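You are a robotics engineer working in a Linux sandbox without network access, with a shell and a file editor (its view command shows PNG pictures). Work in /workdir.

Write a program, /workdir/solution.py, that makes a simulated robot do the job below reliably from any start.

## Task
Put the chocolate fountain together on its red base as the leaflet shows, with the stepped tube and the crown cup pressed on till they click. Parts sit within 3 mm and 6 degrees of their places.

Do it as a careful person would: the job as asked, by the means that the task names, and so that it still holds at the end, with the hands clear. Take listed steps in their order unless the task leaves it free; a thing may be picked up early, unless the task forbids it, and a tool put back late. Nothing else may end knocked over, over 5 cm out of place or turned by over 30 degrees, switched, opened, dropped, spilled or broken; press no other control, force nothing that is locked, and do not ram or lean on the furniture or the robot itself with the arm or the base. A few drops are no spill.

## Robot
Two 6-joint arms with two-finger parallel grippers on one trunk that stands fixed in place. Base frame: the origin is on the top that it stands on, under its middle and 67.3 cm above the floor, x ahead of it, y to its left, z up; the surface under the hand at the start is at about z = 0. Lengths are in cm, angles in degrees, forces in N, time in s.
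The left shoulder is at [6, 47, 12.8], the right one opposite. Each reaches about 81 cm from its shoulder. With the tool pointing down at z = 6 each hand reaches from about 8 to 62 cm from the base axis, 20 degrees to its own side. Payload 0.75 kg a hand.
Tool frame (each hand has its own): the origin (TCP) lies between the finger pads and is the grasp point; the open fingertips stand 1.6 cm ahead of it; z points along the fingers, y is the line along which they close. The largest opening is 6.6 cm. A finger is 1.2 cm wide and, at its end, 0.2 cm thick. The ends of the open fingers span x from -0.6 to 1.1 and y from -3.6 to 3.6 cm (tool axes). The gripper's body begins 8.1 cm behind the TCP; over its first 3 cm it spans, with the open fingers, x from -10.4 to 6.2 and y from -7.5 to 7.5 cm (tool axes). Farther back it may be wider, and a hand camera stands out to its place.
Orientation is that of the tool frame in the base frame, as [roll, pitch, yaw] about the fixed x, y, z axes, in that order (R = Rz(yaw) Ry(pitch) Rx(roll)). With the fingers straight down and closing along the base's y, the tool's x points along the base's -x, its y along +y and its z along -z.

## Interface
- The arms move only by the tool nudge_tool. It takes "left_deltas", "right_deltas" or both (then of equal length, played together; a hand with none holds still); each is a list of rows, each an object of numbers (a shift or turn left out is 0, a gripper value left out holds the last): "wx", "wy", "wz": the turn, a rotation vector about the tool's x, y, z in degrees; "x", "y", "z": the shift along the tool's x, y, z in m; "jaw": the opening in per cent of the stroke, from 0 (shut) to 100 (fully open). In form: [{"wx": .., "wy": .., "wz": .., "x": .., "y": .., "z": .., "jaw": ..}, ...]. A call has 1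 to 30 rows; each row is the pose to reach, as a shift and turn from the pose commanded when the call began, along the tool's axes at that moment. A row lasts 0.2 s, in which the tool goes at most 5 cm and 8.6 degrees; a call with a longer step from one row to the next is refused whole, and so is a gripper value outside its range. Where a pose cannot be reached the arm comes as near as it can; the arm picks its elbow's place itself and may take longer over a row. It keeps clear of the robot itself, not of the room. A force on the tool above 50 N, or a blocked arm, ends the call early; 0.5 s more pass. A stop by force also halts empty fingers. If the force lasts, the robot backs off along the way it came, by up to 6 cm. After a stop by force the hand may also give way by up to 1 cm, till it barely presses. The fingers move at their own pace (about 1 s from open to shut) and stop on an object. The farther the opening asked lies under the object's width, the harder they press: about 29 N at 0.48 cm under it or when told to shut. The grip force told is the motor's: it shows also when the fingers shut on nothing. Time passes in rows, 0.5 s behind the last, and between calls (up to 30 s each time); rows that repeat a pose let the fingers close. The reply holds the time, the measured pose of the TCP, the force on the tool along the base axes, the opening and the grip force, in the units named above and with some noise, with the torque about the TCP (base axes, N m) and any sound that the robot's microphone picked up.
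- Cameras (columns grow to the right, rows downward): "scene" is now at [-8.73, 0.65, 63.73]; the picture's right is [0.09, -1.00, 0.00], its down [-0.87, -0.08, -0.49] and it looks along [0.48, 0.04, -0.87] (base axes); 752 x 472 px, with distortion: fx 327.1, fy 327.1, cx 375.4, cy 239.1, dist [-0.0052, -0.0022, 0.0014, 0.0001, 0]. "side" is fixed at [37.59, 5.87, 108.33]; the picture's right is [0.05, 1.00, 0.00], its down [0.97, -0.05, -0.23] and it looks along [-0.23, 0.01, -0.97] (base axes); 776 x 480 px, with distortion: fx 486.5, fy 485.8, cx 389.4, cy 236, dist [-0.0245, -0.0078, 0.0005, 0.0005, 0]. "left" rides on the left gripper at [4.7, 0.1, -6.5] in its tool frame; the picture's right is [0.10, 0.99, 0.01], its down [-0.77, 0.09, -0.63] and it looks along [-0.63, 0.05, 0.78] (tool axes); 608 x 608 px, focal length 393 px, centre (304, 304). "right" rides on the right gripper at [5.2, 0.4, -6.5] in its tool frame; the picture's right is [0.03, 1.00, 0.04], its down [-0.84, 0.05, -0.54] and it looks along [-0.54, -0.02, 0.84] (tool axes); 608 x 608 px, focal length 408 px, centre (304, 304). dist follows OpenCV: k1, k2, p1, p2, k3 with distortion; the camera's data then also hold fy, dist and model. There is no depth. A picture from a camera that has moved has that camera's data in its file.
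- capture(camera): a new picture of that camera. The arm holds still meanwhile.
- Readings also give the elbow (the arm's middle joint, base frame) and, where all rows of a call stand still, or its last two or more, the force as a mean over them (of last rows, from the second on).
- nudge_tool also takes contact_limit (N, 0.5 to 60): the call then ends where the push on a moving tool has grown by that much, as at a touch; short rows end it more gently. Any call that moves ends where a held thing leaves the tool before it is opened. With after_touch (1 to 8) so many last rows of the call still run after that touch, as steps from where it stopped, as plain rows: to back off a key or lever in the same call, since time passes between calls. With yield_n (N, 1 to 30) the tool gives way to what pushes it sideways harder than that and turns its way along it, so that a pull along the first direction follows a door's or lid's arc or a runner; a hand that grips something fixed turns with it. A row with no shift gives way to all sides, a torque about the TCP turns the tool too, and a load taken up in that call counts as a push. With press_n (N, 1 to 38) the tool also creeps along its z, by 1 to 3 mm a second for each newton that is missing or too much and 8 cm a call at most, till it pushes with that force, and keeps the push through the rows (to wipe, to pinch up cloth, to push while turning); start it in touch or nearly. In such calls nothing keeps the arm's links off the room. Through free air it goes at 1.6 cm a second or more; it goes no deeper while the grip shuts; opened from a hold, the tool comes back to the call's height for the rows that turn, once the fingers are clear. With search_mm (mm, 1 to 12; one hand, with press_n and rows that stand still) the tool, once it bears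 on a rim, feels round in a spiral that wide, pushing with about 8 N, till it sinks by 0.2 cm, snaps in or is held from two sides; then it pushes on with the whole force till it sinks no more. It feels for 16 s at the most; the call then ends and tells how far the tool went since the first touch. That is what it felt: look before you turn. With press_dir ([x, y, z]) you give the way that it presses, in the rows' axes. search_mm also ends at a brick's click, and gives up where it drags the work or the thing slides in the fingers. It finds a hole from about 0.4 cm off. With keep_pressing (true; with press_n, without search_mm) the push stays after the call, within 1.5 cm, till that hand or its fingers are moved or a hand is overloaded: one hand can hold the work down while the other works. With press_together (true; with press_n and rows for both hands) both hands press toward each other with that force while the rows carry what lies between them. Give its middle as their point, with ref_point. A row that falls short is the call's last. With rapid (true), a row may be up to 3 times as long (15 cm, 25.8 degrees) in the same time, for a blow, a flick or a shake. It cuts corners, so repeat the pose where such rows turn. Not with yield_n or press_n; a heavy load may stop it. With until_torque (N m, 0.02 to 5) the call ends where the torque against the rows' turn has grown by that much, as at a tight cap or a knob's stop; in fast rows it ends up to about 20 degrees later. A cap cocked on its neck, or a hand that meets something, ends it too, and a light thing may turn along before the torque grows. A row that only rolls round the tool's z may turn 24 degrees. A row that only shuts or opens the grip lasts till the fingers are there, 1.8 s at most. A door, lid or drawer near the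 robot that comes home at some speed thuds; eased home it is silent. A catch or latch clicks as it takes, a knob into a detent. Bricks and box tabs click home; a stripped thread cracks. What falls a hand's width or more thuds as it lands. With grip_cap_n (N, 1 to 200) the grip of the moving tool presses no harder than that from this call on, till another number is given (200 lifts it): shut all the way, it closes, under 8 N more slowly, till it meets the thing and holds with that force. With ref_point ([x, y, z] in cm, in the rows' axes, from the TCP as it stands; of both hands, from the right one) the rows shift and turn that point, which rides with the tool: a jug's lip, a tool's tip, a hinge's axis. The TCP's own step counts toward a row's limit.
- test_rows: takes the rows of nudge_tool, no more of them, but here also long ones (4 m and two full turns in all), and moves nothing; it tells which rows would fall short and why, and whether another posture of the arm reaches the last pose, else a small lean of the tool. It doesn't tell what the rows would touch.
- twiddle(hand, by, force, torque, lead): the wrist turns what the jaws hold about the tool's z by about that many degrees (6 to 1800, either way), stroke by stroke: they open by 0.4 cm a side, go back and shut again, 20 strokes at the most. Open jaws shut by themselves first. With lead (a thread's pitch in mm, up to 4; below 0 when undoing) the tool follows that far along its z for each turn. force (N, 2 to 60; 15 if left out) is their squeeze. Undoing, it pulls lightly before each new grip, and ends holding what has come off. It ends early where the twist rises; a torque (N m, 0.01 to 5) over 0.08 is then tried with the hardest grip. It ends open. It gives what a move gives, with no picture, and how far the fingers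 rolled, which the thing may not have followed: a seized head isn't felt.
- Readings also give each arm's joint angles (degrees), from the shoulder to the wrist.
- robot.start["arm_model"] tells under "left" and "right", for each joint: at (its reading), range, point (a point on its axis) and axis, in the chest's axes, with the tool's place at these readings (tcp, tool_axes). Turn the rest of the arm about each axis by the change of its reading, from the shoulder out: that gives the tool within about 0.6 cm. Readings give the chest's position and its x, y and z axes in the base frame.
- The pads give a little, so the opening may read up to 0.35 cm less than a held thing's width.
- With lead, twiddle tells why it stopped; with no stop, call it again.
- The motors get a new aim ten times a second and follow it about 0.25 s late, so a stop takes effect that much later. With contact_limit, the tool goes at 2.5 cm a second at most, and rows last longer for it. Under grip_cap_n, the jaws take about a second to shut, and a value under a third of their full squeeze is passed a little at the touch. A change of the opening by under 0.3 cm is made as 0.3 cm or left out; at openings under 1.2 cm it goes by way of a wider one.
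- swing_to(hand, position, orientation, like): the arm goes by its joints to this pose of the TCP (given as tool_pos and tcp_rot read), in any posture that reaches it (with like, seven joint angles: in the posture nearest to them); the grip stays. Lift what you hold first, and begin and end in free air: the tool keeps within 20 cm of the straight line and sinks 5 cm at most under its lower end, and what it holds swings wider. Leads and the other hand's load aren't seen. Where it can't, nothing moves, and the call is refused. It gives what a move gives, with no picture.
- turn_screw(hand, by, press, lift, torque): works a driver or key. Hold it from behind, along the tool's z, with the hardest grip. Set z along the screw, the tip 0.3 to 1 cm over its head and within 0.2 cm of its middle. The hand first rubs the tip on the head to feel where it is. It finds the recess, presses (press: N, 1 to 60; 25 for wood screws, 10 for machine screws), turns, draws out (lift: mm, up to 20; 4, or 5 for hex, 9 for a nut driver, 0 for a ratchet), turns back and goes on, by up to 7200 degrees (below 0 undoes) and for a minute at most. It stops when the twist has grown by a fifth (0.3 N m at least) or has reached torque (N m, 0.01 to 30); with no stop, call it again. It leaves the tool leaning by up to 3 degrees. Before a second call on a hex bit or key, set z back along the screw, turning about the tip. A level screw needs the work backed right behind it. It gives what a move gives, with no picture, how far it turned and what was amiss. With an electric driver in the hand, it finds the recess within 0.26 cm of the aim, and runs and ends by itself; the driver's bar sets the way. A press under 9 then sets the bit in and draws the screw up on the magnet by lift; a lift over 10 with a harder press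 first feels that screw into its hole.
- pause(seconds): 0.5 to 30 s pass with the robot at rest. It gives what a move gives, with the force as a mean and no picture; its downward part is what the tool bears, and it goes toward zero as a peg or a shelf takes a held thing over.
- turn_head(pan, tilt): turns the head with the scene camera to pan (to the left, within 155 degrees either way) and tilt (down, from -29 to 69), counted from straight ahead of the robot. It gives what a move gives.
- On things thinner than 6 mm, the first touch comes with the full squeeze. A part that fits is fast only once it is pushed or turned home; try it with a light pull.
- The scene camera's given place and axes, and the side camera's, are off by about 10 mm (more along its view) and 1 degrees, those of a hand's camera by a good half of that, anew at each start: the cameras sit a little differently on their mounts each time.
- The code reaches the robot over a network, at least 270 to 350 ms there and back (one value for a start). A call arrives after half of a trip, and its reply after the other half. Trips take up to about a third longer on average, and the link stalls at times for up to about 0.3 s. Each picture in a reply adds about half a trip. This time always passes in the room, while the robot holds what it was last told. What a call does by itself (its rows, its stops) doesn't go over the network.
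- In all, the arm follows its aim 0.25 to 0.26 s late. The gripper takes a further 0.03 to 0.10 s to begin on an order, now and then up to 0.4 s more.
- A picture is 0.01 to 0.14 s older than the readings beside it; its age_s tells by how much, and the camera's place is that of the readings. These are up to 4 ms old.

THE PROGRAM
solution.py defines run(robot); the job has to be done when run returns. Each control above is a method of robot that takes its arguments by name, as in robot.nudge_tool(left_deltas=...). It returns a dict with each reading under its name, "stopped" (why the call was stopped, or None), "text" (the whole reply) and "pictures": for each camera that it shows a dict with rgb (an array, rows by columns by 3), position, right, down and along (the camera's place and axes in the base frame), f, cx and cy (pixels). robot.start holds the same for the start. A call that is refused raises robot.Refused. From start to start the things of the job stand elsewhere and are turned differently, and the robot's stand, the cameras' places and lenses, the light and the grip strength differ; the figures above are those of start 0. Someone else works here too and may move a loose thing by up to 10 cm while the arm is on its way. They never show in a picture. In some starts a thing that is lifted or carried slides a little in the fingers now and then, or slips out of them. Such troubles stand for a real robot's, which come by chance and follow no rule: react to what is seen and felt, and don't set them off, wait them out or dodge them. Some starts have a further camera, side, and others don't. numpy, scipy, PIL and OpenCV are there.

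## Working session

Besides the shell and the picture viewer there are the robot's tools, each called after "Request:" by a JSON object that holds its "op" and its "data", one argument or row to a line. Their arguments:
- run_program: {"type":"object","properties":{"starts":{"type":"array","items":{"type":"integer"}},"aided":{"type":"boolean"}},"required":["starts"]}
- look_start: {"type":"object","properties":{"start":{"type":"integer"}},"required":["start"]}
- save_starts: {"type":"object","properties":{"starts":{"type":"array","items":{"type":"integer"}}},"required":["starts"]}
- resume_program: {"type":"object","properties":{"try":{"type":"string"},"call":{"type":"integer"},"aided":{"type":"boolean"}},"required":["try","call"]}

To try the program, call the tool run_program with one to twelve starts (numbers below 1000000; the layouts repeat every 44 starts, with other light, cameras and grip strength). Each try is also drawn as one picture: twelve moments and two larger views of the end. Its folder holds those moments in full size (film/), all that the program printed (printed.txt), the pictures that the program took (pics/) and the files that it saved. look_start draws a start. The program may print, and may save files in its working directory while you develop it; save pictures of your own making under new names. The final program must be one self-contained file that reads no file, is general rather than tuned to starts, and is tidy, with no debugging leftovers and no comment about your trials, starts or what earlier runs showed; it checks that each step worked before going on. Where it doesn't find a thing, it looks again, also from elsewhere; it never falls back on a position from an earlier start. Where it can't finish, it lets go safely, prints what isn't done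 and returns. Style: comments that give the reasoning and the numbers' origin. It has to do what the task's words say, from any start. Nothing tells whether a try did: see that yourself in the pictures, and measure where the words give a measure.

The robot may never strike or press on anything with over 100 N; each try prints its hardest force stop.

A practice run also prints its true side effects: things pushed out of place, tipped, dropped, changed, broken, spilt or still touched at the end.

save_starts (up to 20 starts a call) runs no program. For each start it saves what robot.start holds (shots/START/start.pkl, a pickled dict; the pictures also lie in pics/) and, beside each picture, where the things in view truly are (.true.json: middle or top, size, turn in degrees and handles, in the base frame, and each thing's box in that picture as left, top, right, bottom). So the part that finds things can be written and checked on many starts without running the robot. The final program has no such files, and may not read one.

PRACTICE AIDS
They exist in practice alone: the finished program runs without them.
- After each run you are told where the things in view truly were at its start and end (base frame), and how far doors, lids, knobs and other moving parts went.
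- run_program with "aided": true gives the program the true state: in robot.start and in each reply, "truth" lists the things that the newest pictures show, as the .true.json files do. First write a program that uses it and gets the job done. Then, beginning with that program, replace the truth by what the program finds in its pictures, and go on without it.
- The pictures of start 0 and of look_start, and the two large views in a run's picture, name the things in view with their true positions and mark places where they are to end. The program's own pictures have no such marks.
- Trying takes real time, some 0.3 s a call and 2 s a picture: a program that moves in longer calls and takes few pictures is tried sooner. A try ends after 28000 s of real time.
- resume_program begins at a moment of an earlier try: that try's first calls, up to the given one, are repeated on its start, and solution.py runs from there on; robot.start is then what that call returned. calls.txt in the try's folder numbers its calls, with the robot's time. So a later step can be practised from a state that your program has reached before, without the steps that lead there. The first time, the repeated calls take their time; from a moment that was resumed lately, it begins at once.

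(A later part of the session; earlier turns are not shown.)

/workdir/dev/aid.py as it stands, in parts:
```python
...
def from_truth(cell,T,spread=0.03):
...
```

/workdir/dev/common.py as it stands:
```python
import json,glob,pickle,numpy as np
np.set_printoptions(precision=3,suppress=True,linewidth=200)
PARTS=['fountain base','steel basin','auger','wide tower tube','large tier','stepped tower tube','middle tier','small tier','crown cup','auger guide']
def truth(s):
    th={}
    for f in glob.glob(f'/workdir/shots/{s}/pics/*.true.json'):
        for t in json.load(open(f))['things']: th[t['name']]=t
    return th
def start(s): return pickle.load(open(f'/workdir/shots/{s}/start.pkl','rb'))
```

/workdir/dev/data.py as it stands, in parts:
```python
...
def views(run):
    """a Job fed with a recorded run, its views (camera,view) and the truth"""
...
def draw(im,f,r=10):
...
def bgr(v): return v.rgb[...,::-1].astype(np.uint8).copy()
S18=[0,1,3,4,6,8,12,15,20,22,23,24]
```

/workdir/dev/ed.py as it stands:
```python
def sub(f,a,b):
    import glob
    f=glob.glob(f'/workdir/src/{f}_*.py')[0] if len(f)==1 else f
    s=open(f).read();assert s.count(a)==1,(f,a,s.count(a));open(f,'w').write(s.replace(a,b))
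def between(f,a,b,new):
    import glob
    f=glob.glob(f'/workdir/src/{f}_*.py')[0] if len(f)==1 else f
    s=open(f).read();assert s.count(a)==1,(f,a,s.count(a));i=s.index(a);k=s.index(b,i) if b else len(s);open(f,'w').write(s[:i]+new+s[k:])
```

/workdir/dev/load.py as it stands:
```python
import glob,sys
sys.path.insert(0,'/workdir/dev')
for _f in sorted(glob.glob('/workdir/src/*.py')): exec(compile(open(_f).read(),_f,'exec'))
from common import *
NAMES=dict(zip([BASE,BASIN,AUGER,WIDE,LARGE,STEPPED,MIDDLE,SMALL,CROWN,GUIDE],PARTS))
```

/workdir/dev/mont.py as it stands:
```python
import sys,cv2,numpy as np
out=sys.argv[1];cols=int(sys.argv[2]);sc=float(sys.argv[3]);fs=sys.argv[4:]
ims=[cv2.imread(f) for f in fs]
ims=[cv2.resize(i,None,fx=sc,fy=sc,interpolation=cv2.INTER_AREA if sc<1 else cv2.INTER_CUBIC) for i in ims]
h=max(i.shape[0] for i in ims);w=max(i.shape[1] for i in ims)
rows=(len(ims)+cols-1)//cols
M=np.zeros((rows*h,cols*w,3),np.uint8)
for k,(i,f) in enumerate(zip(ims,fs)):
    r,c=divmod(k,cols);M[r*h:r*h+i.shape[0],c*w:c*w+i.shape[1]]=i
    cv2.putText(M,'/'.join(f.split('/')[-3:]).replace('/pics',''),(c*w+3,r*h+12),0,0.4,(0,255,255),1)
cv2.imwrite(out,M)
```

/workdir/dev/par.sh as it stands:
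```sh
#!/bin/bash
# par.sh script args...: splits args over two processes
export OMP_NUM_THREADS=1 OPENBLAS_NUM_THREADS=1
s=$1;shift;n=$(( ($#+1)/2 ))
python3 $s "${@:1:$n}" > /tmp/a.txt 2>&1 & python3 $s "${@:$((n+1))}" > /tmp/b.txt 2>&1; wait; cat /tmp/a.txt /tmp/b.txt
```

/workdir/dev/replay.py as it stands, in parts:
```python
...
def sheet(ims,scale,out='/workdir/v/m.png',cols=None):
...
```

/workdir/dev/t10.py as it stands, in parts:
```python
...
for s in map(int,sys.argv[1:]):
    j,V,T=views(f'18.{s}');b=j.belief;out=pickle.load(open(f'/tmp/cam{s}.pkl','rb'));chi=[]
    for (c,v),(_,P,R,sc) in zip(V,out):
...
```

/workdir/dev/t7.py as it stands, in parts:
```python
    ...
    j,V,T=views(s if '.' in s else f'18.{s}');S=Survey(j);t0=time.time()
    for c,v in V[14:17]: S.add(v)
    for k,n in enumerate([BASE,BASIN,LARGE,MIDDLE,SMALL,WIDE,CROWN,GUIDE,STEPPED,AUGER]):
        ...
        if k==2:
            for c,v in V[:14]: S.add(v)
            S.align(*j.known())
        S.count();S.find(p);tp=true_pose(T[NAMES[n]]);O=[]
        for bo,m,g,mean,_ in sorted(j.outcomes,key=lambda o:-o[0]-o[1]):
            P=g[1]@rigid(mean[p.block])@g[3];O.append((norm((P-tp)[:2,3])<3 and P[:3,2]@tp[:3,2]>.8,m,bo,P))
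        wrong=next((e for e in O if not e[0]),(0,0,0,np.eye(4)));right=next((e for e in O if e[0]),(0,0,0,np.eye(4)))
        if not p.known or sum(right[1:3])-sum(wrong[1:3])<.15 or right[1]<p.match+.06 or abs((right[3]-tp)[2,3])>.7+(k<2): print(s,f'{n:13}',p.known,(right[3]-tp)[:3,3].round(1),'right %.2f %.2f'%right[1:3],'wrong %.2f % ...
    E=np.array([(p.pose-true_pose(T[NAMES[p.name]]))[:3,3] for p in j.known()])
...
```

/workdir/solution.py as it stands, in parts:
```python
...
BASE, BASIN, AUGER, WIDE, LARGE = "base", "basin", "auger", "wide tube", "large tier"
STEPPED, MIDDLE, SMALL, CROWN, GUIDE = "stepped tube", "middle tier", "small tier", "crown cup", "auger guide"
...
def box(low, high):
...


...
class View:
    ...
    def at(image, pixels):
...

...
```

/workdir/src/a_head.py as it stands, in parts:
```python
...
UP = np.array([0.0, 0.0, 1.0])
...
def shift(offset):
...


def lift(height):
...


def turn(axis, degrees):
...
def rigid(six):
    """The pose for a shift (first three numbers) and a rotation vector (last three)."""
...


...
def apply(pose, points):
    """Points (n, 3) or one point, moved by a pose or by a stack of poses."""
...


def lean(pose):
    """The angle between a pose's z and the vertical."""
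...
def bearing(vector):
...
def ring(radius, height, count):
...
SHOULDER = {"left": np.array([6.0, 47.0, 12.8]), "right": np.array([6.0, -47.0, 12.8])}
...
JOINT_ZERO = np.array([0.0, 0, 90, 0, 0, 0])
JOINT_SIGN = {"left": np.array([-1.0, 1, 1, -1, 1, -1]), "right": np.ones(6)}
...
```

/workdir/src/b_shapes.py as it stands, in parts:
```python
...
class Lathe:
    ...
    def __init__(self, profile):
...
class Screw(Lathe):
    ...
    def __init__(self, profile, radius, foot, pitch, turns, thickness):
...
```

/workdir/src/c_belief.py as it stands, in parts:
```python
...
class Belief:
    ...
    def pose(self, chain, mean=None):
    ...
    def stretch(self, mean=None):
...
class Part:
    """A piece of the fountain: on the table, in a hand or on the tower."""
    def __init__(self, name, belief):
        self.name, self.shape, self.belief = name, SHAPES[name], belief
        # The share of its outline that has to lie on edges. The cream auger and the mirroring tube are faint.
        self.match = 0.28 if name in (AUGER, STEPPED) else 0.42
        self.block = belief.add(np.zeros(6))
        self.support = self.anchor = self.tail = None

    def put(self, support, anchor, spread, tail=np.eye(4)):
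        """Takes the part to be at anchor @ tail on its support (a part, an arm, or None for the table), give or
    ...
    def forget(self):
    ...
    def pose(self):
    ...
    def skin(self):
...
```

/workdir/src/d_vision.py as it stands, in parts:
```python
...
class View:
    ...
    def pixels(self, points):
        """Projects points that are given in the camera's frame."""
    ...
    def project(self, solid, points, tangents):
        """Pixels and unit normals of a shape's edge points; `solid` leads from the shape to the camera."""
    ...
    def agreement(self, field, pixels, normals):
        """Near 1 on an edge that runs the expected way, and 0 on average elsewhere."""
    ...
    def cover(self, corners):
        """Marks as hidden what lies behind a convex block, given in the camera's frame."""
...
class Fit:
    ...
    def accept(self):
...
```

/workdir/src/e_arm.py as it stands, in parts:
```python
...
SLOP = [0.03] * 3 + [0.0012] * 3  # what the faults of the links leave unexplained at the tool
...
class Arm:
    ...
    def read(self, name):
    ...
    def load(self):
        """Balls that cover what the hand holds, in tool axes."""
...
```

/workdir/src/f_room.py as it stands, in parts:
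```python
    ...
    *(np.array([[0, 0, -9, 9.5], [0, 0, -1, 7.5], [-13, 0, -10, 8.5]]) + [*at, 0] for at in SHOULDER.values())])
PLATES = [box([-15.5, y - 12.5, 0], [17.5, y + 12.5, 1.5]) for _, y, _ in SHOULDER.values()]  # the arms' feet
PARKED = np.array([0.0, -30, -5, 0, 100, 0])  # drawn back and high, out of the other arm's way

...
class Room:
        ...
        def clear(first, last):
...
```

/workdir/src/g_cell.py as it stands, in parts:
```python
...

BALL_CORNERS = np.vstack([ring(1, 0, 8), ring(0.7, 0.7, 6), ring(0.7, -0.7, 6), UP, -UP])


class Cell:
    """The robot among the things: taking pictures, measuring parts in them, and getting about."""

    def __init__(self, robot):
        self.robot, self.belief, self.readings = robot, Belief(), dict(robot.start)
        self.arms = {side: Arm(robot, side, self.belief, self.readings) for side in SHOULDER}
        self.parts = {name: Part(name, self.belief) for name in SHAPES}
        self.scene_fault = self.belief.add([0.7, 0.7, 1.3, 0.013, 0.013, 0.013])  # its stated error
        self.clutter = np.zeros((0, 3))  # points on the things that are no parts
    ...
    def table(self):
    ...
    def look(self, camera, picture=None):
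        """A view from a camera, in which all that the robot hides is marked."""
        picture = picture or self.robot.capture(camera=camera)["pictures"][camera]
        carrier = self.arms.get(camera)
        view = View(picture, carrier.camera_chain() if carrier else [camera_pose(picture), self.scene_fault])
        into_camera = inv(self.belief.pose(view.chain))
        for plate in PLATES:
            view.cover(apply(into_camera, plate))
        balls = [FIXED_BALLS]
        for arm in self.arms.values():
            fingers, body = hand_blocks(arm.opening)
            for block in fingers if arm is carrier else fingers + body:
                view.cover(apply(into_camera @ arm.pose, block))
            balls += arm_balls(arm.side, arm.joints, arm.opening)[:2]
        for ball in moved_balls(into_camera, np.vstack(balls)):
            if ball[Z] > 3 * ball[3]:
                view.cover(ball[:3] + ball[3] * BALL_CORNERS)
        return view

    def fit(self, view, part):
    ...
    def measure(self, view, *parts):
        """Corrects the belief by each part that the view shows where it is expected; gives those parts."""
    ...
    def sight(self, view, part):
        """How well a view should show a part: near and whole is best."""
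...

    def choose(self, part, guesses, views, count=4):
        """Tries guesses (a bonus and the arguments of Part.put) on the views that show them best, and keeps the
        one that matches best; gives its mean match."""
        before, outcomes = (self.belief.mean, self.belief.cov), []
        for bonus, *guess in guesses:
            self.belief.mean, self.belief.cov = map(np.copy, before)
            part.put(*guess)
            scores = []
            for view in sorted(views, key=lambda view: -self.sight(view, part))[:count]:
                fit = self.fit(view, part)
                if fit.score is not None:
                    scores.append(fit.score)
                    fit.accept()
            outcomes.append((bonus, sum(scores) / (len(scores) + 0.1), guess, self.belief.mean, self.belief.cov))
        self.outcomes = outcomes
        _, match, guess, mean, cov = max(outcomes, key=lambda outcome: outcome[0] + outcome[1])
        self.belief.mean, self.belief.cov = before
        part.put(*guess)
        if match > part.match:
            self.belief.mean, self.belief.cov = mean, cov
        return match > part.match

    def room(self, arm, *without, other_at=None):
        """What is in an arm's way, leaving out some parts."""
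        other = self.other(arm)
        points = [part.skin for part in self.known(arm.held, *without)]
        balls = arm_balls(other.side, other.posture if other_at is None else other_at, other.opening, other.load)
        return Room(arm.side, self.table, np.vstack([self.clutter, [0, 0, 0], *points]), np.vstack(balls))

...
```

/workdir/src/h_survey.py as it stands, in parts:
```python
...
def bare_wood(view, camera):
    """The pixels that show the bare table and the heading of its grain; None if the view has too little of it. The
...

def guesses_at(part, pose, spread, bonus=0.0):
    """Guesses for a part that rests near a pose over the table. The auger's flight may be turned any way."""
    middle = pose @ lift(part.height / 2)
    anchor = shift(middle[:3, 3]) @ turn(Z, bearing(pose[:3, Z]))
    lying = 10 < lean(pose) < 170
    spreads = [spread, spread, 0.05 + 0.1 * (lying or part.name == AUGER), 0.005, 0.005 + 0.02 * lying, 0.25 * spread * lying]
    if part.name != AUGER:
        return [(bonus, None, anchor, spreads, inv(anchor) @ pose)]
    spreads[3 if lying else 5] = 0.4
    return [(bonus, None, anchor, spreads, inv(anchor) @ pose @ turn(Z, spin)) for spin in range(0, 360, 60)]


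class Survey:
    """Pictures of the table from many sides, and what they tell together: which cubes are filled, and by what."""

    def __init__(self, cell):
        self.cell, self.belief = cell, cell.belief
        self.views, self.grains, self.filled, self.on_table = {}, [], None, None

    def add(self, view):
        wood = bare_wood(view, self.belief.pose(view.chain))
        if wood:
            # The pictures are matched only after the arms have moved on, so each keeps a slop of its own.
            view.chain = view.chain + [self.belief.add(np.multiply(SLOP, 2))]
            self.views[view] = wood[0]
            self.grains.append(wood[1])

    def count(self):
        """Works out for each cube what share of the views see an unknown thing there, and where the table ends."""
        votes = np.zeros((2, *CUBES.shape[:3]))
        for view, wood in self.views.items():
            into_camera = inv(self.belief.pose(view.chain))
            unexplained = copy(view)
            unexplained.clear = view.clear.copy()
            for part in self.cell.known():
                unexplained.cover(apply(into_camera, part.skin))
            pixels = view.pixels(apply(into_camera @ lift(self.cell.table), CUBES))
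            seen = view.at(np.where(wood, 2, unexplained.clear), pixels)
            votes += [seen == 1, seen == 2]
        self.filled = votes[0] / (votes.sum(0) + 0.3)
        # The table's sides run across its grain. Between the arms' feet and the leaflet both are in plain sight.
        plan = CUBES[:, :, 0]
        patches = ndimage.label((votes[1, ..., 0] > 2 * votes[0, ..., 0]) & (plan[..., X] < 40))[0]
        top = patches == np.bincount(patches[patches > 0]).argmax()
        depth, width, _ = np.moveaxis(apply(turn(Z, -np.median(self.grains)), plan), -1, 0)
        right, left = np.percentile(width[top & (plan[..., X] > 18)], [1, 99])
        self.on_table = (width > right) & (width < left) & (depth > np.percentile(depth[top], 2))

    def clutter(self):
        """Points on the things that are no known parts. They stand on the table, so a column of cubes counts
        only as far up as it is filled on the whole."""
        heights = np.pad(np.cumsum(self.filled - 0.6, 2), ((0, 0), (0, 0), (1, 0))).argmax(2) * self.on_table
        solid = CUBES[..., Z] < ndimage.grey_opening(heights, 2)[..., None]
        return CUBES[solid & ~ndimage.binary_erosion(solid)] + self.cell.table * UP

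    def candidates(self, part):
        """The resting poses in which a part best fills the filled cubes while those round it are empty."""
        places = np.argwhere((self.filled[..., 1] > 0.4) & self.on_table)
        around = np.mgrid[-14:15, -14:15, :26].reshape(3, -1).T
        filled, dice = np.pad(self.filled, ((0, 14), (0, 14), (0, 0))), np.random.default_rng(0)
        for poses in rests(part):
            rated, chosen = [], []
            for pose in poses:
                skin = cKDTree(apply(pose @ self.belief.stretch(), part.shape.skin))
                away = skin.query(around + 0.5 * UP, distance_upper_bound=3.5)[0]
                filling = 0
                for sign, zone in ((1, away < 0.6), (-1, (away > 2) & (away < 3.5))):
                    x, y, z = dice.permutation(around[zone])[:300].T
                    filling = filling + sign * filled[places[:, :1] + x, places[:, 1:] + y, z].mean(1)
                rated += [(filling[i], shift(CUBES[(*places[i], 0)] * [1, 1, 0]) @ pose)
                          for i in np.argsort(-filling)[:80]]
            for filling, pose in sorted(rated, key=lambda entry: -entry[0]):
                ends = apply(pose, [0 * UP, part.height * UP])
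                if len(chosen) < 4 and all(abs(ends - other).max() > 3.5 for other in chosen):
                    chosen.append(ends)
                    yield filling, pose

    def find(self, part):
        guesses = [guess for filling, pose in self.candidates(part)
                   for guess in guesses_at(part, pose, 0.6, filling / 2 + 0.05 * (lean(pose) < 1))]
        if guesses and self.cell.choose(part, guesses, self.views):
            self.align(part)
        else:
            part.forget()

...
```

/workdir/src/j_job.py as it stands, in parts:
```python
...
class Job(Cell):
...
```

View /workdir/v/m.png

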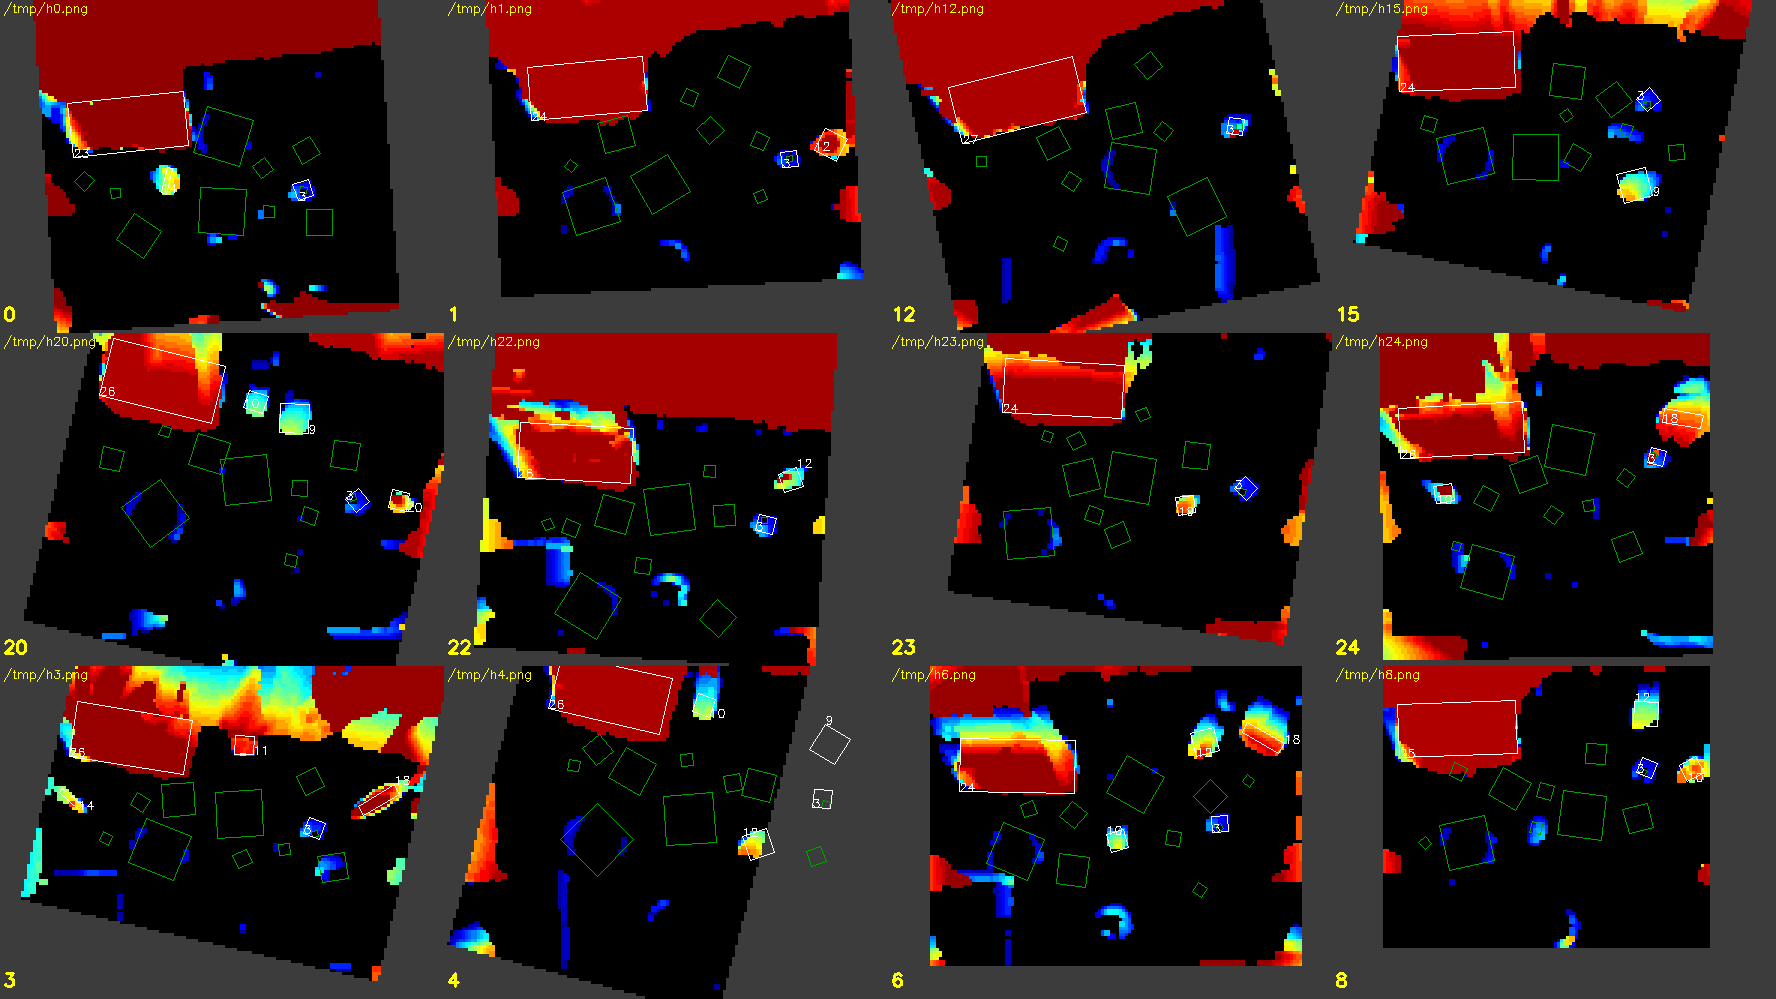

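```bash
cd /workdir && python3 - <<'E'
import sys;sys.path.insert(0,'dev')
from load import *
P=np.array([[start(s)['arm_model'][k]['joints'][1]['point'] if 'joints' in start(s)['arm_model'][k] else 0 for k in('left','right')] for s in range(0,60,3)]);print(P.min(0),P.max(0))
E
grep -n -A14 "== stepped" runs/017_start31/log.txt | cut -c1-150; grep -n -A8 "== auger guide" runs/017_start31/log.txt | cut -c1-150
cat > dev/t12.py <<'E'
from data import *
ims=[]
for s in (8,24,15):
    j,V,T=views(f'18.{s}');from_truth(j,T,.04);b=j.belief;b.mean[0]*=.975;out=pickle.load(open(f'/tmp/cam{s}.pkl','rb'))
    for v,o in zip(V,out): v[1].chain=[o[1]]
    p=j.parts[STEPPED]
    for c,v in sorted(V[:17],key=lambda e:-j.sight(e[1],p))[:3]:
        f=j.fit(v,p);u=f.pixels.mean(0);M=np.array([[2.5,0,140-2.5*u[0]],[0,2.5,140-2.5*u[1]]]);ims.append(cv2.warpAffine(bgr(v),M,(280,280),flags=2))
        im=cv2.warpAffine(cv2.cvtColor(np.uint8(abs(v.field)*255),8),M,(280,280),flags=1);f.pixels=(f.pixels-u)*2.5+140;draw(im,f,12);cv2.putText(im,f'{s} {f.score:.2f}',(3,15),0,.5,(0,255,255),1);ims.append(im)
sheet(ims,1,cols=6)
E
python3 dev/t12.py
```

```text
[0 0] [0 0]
162:== stepped tube right 25 0.67
163-   # 270 r stepp 0.68 err[ 0.19  0.09 -0.11] tilt93/93.1
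164-   # 272 r stepp 0.69 err[ 0.19  0.1  -0.11] tilt93/93.1
165-   # 274 r stepp 0.69 err[ 0.19  0.1  -0.1 ] tilt93/93.2
166-gripped 3.24 3.33 33.2
167-   # 276 r stepp 0.67 err[ 0.2   0.06 -0.11] tilt93/93.1 hand[-0.12 -0.   -0.01  0.3  -0.02  0.  ]
168-   # 278 r stepp 0.74 err[ 0.18  0.03 -0.07] tilt93/93.2 hand[-0.1  -0.   -0.02  0.29 -0.04  0.  ]
169-postures [ 38.   2.  -1.  64.  82. -88.] [ 38.   2.  -0.  65.  81. -87.] [  38.    8.   19.   71.   72. -112.]
170-   # 284 r stepp 0.64 err[ 0.06 -0.02 -0.  ] tilt1/0.5 hand[-0.11  0.   -0.02  0.32 -0.22 -0.  ]
171-   # 285 l stepp 0.78 err[ 0.09 -0.04 -0.01] tilt1/0.6 hand[-0.12 -0.   -0.02  0.3  -0.14 -0.  ] basin 0.71 auger 0.48 wide  0.62 large 0.82
172-   # 288 r stepp 0.64 err[ 0.15 -0.03  0.01] tilt0/0.3 hand[-0.11 -0.   -0.02  0.29 -0.16 -0.  ]
173-   # 289 l stepp 0.74 err[ 0.16 -0.02  0.01] tilt0/0.3 hand[-0.11 -0.   -0.02  0.28 -0.16 -0.  ] basin 0.72 auger 0.49 wide  0.62 large 0.83
174- gate [ 0.   -0.08 12.18] lean 0.1 F [3.2 1.9 0.1]
175-   # 294 r stepp 0.65 err[ 0.11  0.02 -0.05] tilt1/0.8 hand[-0.11  0.   -0.02  0.27 -0.17 -0.  ]
176-   # 295 l stepp 0.72 err[ 0.06  0.02 -0.06] tilt1/0.6 hand[-0.12 -0.   -0.02  0.21 -0.02 -0.  ] basin 0.72 auger 0.50 wide  0.61 large 0.82
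350:== auger guide left 50 0.69
351-   # 542 l auger 0.74 err[-0.37  0.12 -0.12] tilt0/0.0
352-   # 544 l auger 0.75 err[-0.37  0.12 -0.12] tilt0/0.1
353-   # 546 l auger 0.70 err[-0.37  0.12 -0.12] tilt0/0.0
354-gripped 1.87 1.94 33.3
355-   # 548 l auger 0.75 err[-0.39  0.15 -0.11] tilt1/2.3 hand[ 0.09  0.    0.12 -0.7   2.52  0.  ]
356-   # 550 l auger 0.74 err[-0.33  0.27 -0.15] tilt1/2.5 hand[ 0.09  0.01  0.12 -0.89  2.46 -0.  ]
357-postures [-78.  24. -42.  23.  72. -31.] [-77.  24. -42.  22.  72. -30.] [-77.  21. -30.  23.  63. -34.]
358-   # 556 l auger 0.74 err[ 0.37 -0.    0.02] tilt2/0.6 hand[ 0.1   0.01  0.12 -0.69  2.48 -0.  ] crown 0.28
```

View /workdir/v/m.png

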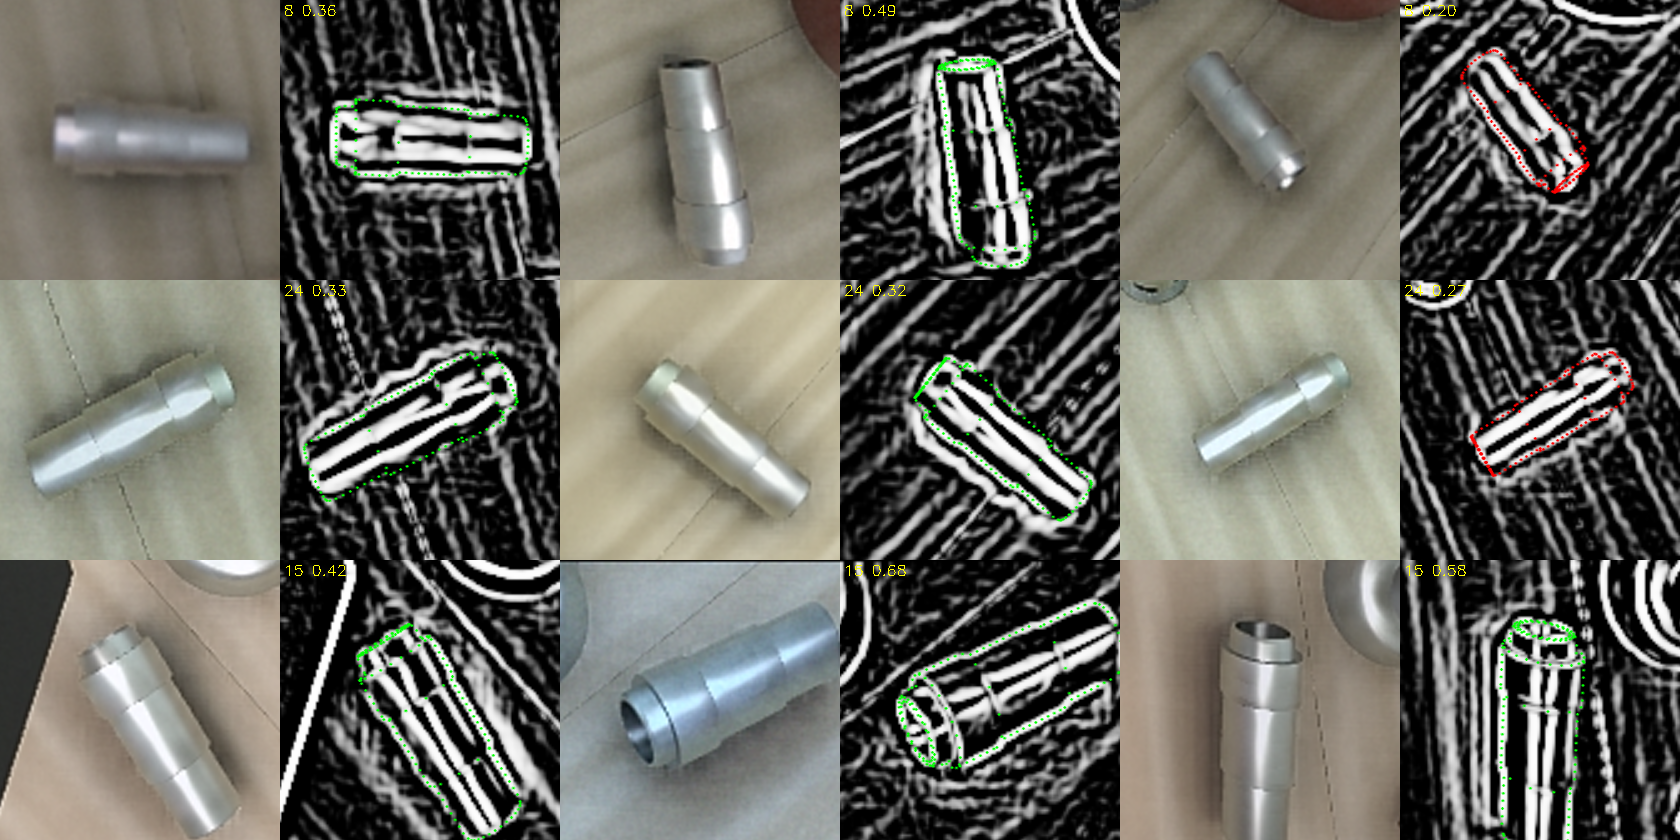

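```bash
cd /workdir && python3 - <<'E'
import sys;sys.path.insert(0,'dev')
from load import *
m=start(0)['arm_model']['left'];print(str(m)[:500])
for s in range(60):
    class R: start=start(s)
    j=Job(R)
    for a in j.arms.values():
        rough=(np.delete(a.read("joint angles"), 2) - JOINT_ZERO) * JOINT_SIGN[a.side]
        if abs(rough-a.joints).max()>.3 or (rough==a.joints).all(): print(s,a.side,rough-a.joints)
E
python3 dev/replay.py 17 542 546 557 561 -r -s0.7; cp v/m.png v/m2.png
```

```text
{'at': [55.35, 37.66, 0.0, 31.57, -0.03, 111.81, 55.01], 'range': [[-175.0, 175.0], [-104.0, 70.0], [0.0, 0.0], [2.0, 178.0], [-175.0, 175.0], [-105.0, 126.0], [-175.0, 175.0]], 'point': [[6.0, 47.0, -4.8], [6.0, 47.0, 0.0], [6.0, 47.0, 0.0], [19.1, 28.04, 20.12], [29.73, 12.66, 27.21], [35.05, 4.97, 30.76], [34.95, 5.13, 20.28]], 'axis': [[0.0, 0.0, -1.0], [0.8226, 0.5686, 0.0], [0.0, 0.0, 0.0], [0.8226, 0.5686, 0.0], [-0.5316, 0.7692, -0.3547], [0.8225, 0.5687, 0.0004], [0.0099, -0.0151, 0.999
44 left [ 0.047  0.474 -0.874 -0.043  0.457  0.123]
45 left [ 0.049  0.468 -0.841  0.004  0.478 -0.052]
53 left [-0.023  0.18  -0.398 -0.029  0.237  0.063]
56 left [0. 0. 0. 0. 0. 0.]
```

View /workdir/v/m2.png

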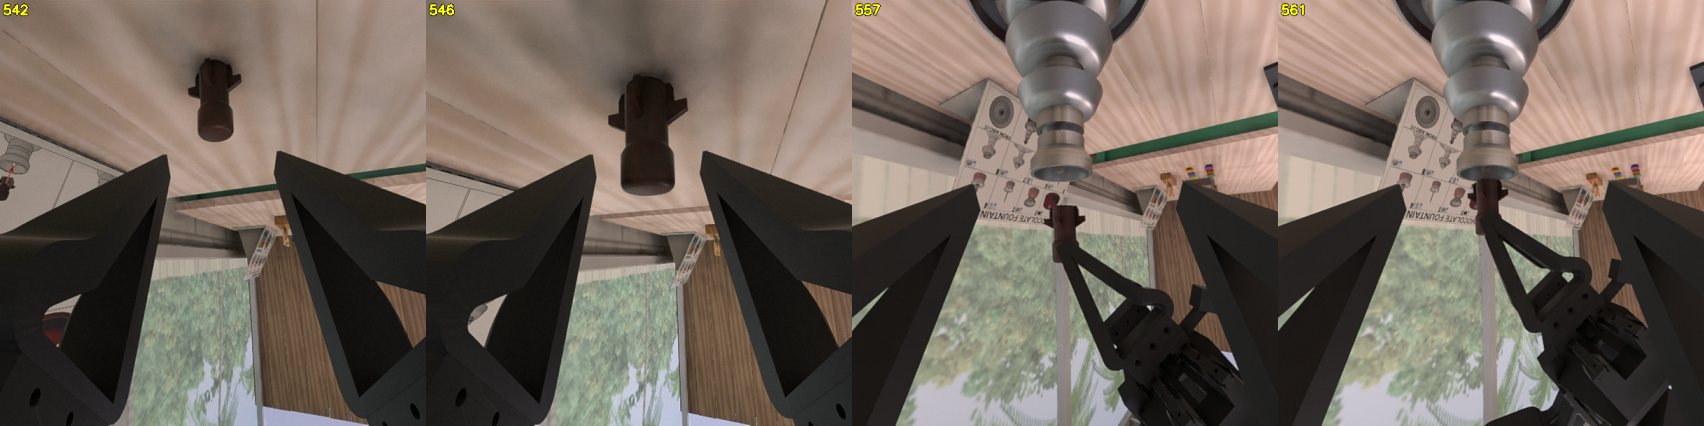

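```bash
cd /workdir && cat > dev/t13.py <<'E'
from data import *
ims=[]
def pin_heading(view,base,half=.3):
    side=np.linspace([half,-.8*half,base.shape.height],[half,.8*half,base.shape.height],6)
    sides=turn(Z,np.arange(0,360,90.))
    points,tangents=np.vstack(apply(sides,side)),np.repeat(sides[:,:3,Y],6,0)
    headings=np.arange(90.)
    px,n=view.project(inv(base.belief.pose(view.chain))@base.pose@base.belief.stretch()@turn(Z,headings),points,tangents)
    moves=np.mgrid[-3:3.1:.5,-3:3.1:.5].reshape(2,-1).T[:,None,None]
    m=view.agreement(view.field,px+moves,n).mean(-1);i,k=np.unravel_index(m.argmax(),m.shape)
    mm=m.max(0);fine=np.degrees(np.angle((mm*np.exp(4j*np.radians(headings))).sum()))/4
    return headings[k],fine,m.max(),mm.min(),(px+moves)[i,k]
for s in S18:
    j,V,T=views(f'18.{s}');from_truth(j,T,.04);b=j.belief;b.mean[0]*=.975;p=j.parts[BASE];v=V[17][1];ok=j.measure(v,p)
    print(s,len(ok),[(lambda r:f'{(r[0]+45)%90-45:.0f} {r[1]:.0f} {r[2]:.2f} {r[3]:.2f}')(pin_heading(v,p,h)) for h in(.27,.31,.35)])
    px=pin_heading(v,p,.31)[4];u=px.mean(0);M=np.array([[3.5,0,140-3.5*u[0]],[0,3.5,140-3.5*u[1]]]);im=cv2.warpAffine(bgr(v),M,(280,280),flags=2)
    for q in (px-u)*3.5+140: cv2.circle(im,tuple(q.round().astype(int).tolist()),1,(0,255,0),-1)
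    ims.append(im)
sheet(ims,1,cols=6)
E
python3 dev/t13.py
```

```text
0 1 ['4 2 0.83 0.22', '4 2 0.87 0.17', '0 1 0.90 0.18']
1 1 ['1 -3 0.72 0.17', '-4 -2 0.74 0.21', '-2 -3 0.68 0.23']
3 1 ['2 -0 0.79 0.24', '-1 -0 0.83 0.23', '0 -0 0.87 0.23']
4 1 ['1 -0 0.82 0.24', '-3 -1 0.75 0.19', '0 -1 0.91 0.19']
6 1 ['2 -1 0.79 0.20', '-2 -2 0.78 0.20', '-2 -2 0.86 0.22']
8 1 ['-5 -3 0.56 0.25', '-3 -1 0.56 0.23', '-5 -3 0.51 0.20']
12 1 ['-4 2 0.77 0.15', '1 2 0.78 0.20', '0 0 0.83 0.21']
15 1 ['1 -2 0.80 0.28', '-2 -2 0.83 0.23', '-1 -1 0.84 0.22']
20 1 ['4 4 0.81 0.16', '-1 3 0.79 0.14', '0 2 0.87 0.16']
22 1 ['3 1 0.74 0.20', '2 -1 0.75 0.26', '-1 -2 0.75 0.29']
23 1 ['0 0 0.61 0.22', '-3 -2 0.68 0.19', '-2 -2 0.68 0.17']
24 1 ['0 0 0.79 0.24', '2 1 0.74 0.22', '1 2 0.70 0.24']
```

```bash
cd /workdir && python3 - <<'E'
import sys;sys.path.insert(0,'dev')
from ed import *
sub('g',"""        for plate in PLATES:
            view.cover(apply(into_camera, plate))
""","")
between('f','PLATES = ','PARKED = ','''FEET = [box([-16, y - 13, 0], [18, y + 13, 1.5]) for _, y, _ in SHOULDER.values()]  # of the arms, and of the pole
FEET.append(np.vstack([ring(9, 0, 12), ring(7.5, 9, 12)]))
''')
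between('h','    def __init__(self, cell):','    def candidates','''    def __init__(self, cell):
        self.cell, self.belief = cell, cell.belief
        self.views, self.woods, self.filled, self.on_table = [], {}, None, None

    def add(self, *views):
        for view in views:
            # The pictures are matched only after the arms have moved on, so each keeps a slop of its own.
            view.chain = view.chain + [self.belief.add(np.multiply(SLOP, 2))]
        self.views += views
        self.align(views, self.cell.known())
        woods = {view: bare_wood(view, self.belief.pose(view.chain)) for view in views}
        self.woods.update({view: wood for view, wood in woods.items() if wood})

    def align(self, views, parts):
        """Corrects views by parts that have been found, the plainest sights first."""
        for view, part in sorted(product(views, parts), key=lambda pair: -self.cell.sight(*pair)):
            self.cell.measure(view, part)

    def count(self):
        """Works out for each cube what share of the views see an unknown thing there, and where the table ends."""
        votes = np.zeros((2, *CUBES.shape[:3]))
        for view, (wood, _) in self.woods.items():
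            into_camera = inv(self.belief.pose(view.chain))
            unexplained = copy(view)
            unexplained.clear = view.clear.copy()
            for known in FEET + [part.skin for part in self.cell.known()]:
                unexplained.cover(apply(into_camera, known))
            pixels = view.pixels(apply(into_camera @ lift(self.cell.table), CUBES))
            seen = view.at(np.where(wood, 2, unexplained.clear), pixels)
            votes += [seen == 1, seen == 2]
        self.filled = (votes[0] + 0.15) / (votes.sum(0) + 0.3)
        plan = CUBES[:, :, 0]
        for part in self.cell.known():
            self.filled[cKDTree(part.skin[:, :2]).query(plan[..., :2])[0] < min(2, part.radius - 0.6)] = 0
        # The table's sides run across its grain. Between the arms' feet and the leaflet both are in plain sight.
        patches = ndimage.label(self.filled[..., 0] < 0.33)[0]
        top = patches == np.bincount(patches[patches > 0]).argmax()
        grain = np.median([grain for _, grain in self.woods.values()])
        depth, width, _ = np.moveaxis(apply(turn(Z, -grain), plan), -1, 0)
        right, left = np.percentile(width[top & (abs(plan[..., X] - 30) < 11)], [1, 99])
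        self.on_table = (width > right) & (width < left) & (depth > np.percentile(depth[top], 0.5))

    def clutter(self):
        """Points on the things that are no known parts. They stand on the table, so a column of cubes counts
        only if its foot is filled, and only as far up as it is filled on the whole."""
        self.count()
        heights = np.pad(np.cumsum(self.filled - 0.6, 2), ((0, 0), (0, 0), (1, 0))).argmax(2)
        heights *= self.on_table & (self.filled[..., :3].mean(2) > 0.35)
        solid = CUBES[..., Z] < ndimage.grey_opening(heights, 2)[..., None]
        return CUBES[solid & ~ndimage.binary_erosion(solid)] + self.cell.table * UP

''')
sub('h','''        places = np.argwhere(''','''        self.count()
        places = np.argwhere(''')
sub('h','if len(chosen) < 4 and all','if filling > 0.25 and len(chosen) < 4 and all')
between('h','    def find(self, part):',None,'''    def find(self, part, match):
        """Finds a part if it matches that well somewhere; if not, gives the likeliest places for a closer look."""
        guesses = [guess for filling, pose in self.candidates(part)
                   for guess in guesses_at(part, pose, 0.6, filling / 2 + 0.12 * (abs(lean(pose) - part.lean) < 20))]
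        ranking = self.cell.choose(part, guesses, self.views, match)
        if part.known:
            self.align(self.views, [part])
        return [guess.anchor[:3, 3] for guess in ranking]


''')
between('h','def guesses_at','class Survey','''def guesses_at(part, pose, spread, bonus=0.0):
    """Guesses for a part that rests near a pose over the table. The auger's flight may be turned any way."""
    anchor = shift(apply(pose, UP * part.height / 2)) @ turn(Z, bearing(pose[:3, Z]))
    if 10 < lean(pose) < 170:
        spreads, own_axis = [spread, spread, 0.1, 0, 0.02, spread / 5], X
    else:
        spreads, own_axis = [spread, spread, 0.1 if part.name == AUGER else 0.03, 0.005, 0.005, 0], Z
    spreads[3 + own_axis] = 0.4 * (part.name == AUGER)
    return [Guess(bonus, None, anchor, spreads, inv(anchor) @ pose @ turn(Z, spin)) for spin in part.spins]


''')
between('g','    def choose(self','    def room(self','''    def choose(self, part, guesses, views, match):
        """Tries each guess on the four views that show it best, and ranks them. The part is put as the first one
        says if that reaches `match`, and is forgotten otherwise."""
        before, outcomes = (self.belief.mean, self.belief.cov), []
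        for guess in guesses:
            self.belief.mean, self.belief.cov = map(np.copy, before)
            part.put(*guess[1:])
            total = weight = 0.0
            for view in sorted(views, key=lambda view: -self.sight(view, part))[:4]:
                fit = self.fit(view, part)
                if fit.score is not None:
                    fit.accept()
                    total, weight = total + self.sight(view, part) * fit.score, weight + self.sight(view, part)
            outcomes.append((total / (weight + 0.5), guess, self.belief.mean, self.belief.cov))
        outcomes.sort(key=lambda outcome: -outcome[0] - outcome[1].bonus)
        self.outcomes = outcomes
        self.belief.mean, self.belief.cov = before
        part.forget()
        if outcomes and outcomes[0][0] > match:
            part.put(*outcomes[0][1][1:])
            self.belief.mean, self.belief.cov = outcomes[0][2:]
        return [outcome[1] for outcome in outcomes]

''')
sub('g','''class Cell:''','''Guess = namedtuple("Guess", "bonus support anchor spread tail")  # how likely it seems, and arguments for Part.put


class Cell:''')
sub('g','UP, -UP])\n\n\n','UP, -UP])\n\n')
sub('c','''        self.block = belief.add(np.zeros(6))
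''','''        self.spins = range(0, 360, 60) if name == AUGER else [0]  # the turns about its axis that look different
        self.lean = 90 if name == STEPPED else 0  # how it most likely rests
        self.block = belief.add(np.zeros(6))
''')
sub('c','0.28 if name','0.3 if name')
s=open('dev/t7.py').read()
s=s.replace("for c,v in V[14:17]: S.add(v)","S.add(*[v for c,v in V[14:17]])").replace("""            for c,v in V[:14]: S.add(v)
            S.align(*j.known())""","            S.add(*[v for c,v in V[:14]])").replace("S.count();S.find(p);","S.find(p,p.match);").replace("for bo,m,g,mean,_ in sorted(j.outcomes,key=lambda o:-o[0]-o[1]):","for m,g,mean,_ in j.outcomes:").replace("P=g[1]@rigid(mean[p.block])@g[3];","bo=g.bonus;P=rigid(mean[j.belief.table])@g.anchor@rigid(mean[p.block])@g.tail;").replace("if not p.known or sum(right[1:3])-sum(wrong[1:3])<.15","if not p.known or sum(right[1:3])-sum(wrong[1:3])<.15*(k>1)")
open('dev/t7.py','w').write(s)
E
dev/par.sh dev/t7.py 0 1 3 4 6 8 12 15 20 22 23 24; python3 dev/mont.py v/m.png 4 0.8 /tmp/h*.png
```

```text
0 total 28 [0.922 0.953] err [-0.1 -0.1  0.1] [0.3 0.2 0.1] yaw -15
1 auger         True [ 0.4 -0.1 -1.2] right 0.32 0.30 wrong 0.13 0.28 [ 34. -37.] 0
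1 total 28 [0.882 0.91 ] err [ 0.1  0.3 -0.1] [0.3 0.2 1.1] yaw 153
3 total 26 [0.924 0.88 ] err [-0.1  0.1  0.1] [0.1 0.2 0.1] yaw 3
4 stepped tube  True [-0.   0.   0.2] right 0.57 0.46 wrong 0.43 0.46 [54. -1.] 88
4 total 26 [0.997 0.946] err [0.1 0.  0.2] [0.1 0.2 0.1] yaw -45
6 total 27 [0.859 0.938] err [0.2 0.4 0.3] [0.3 0.1 0.1] yaw -16
8 auger guide   True [-1.   0.2  0.2] right 0.62 0.47 wrong 0.57 0.37 [25. 44.] 180
8 stepped tube  False [-0.9 -0.5  0.2] right 0.23 0.43 wrong 0.17 0.42 [35.  5.] 93
8 total 25 [0.89  0.915] err [-0.6  0.3  0.2] [0.3 0.1 0.1] yaw 30
12 auger guide   True [ 0.5 -0.2  0.1] right 0.55 0.49 wrong 0.56 0.39 [32. 44.] 180
12 stepped tube  True [ 0.5 -0.2  0.1] right 0.45 0.48 wrong 0.33 0.47 [ 3. 13.] 89
12 auger         False [ 0.3  0.1 -0.8] right 0.30 0.30 wrong 0.02 0.40 [84. 74.] 0
12 total 26 [0.882 0.894] err [ 0.5 -0.1  0.2] [0.1 0.1 0.1] yaw 146
15 stepped tube  False [ 0.1 -0.5 -0.2] right 0.22 0.42 wrong 0.18 0.41 [ 41. -28.] 92
15 total 27 [0.922 0.977] err [-0.5 -0.2  0. ] [0.3 0.1 0.1] yaw -31
20 stepped tube  True [-0.5  1.3 -0.1] right 0.26 0.48 wrong 0.32 0.47 [  4. -19.] 91
20 auger         True [-0.5  0.2  0.1] right 0.33 0.31 wrong 0.09 0.32 [ 28. -56.] 0
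20 total 28 [0.94  0.902] err [-1.6  0.4  0.1] [8.6 3.1 0.1] yaw -5
22 auger guide   True [-0.2 -0.1  0.2] right 0.59 0.50 wrong 0.58 0.39 [21. 41.] 180
22 stepped tube  True [0.2 0.3 0.2] right 0.46 0.39 wrong 0.35 0.39 [40. -8.] 89
22 total 27 [0.936 0.887] err [0.1 0.  0.2] [0.2 0.2 0. ] yaw -20
23 total 26 [0.913 0.905] err [0.2 0.2 0.2] [0.1 0.1 0.1] yaw -1
24 auger guide   False [-14.2 -33.8   0.2] right 0.00 0.00 wrong 0.32 0.34 [ 44. -31.] 0
24 stepped tube  False [-0.1  0.8  0.1] right 0.30 0.47 wrong 0.25 0.47 [ 23. -10.] 93
24 auger         False [-44.4  31.7  -1.1] right 0.00 0.00 wrong 0.10 0.31 [33. 36.] 0
24 total 26 [0.858 0.961] err [-0.1 -0.1  0.2] [0.1 0.1 0. ] yaw -134
```

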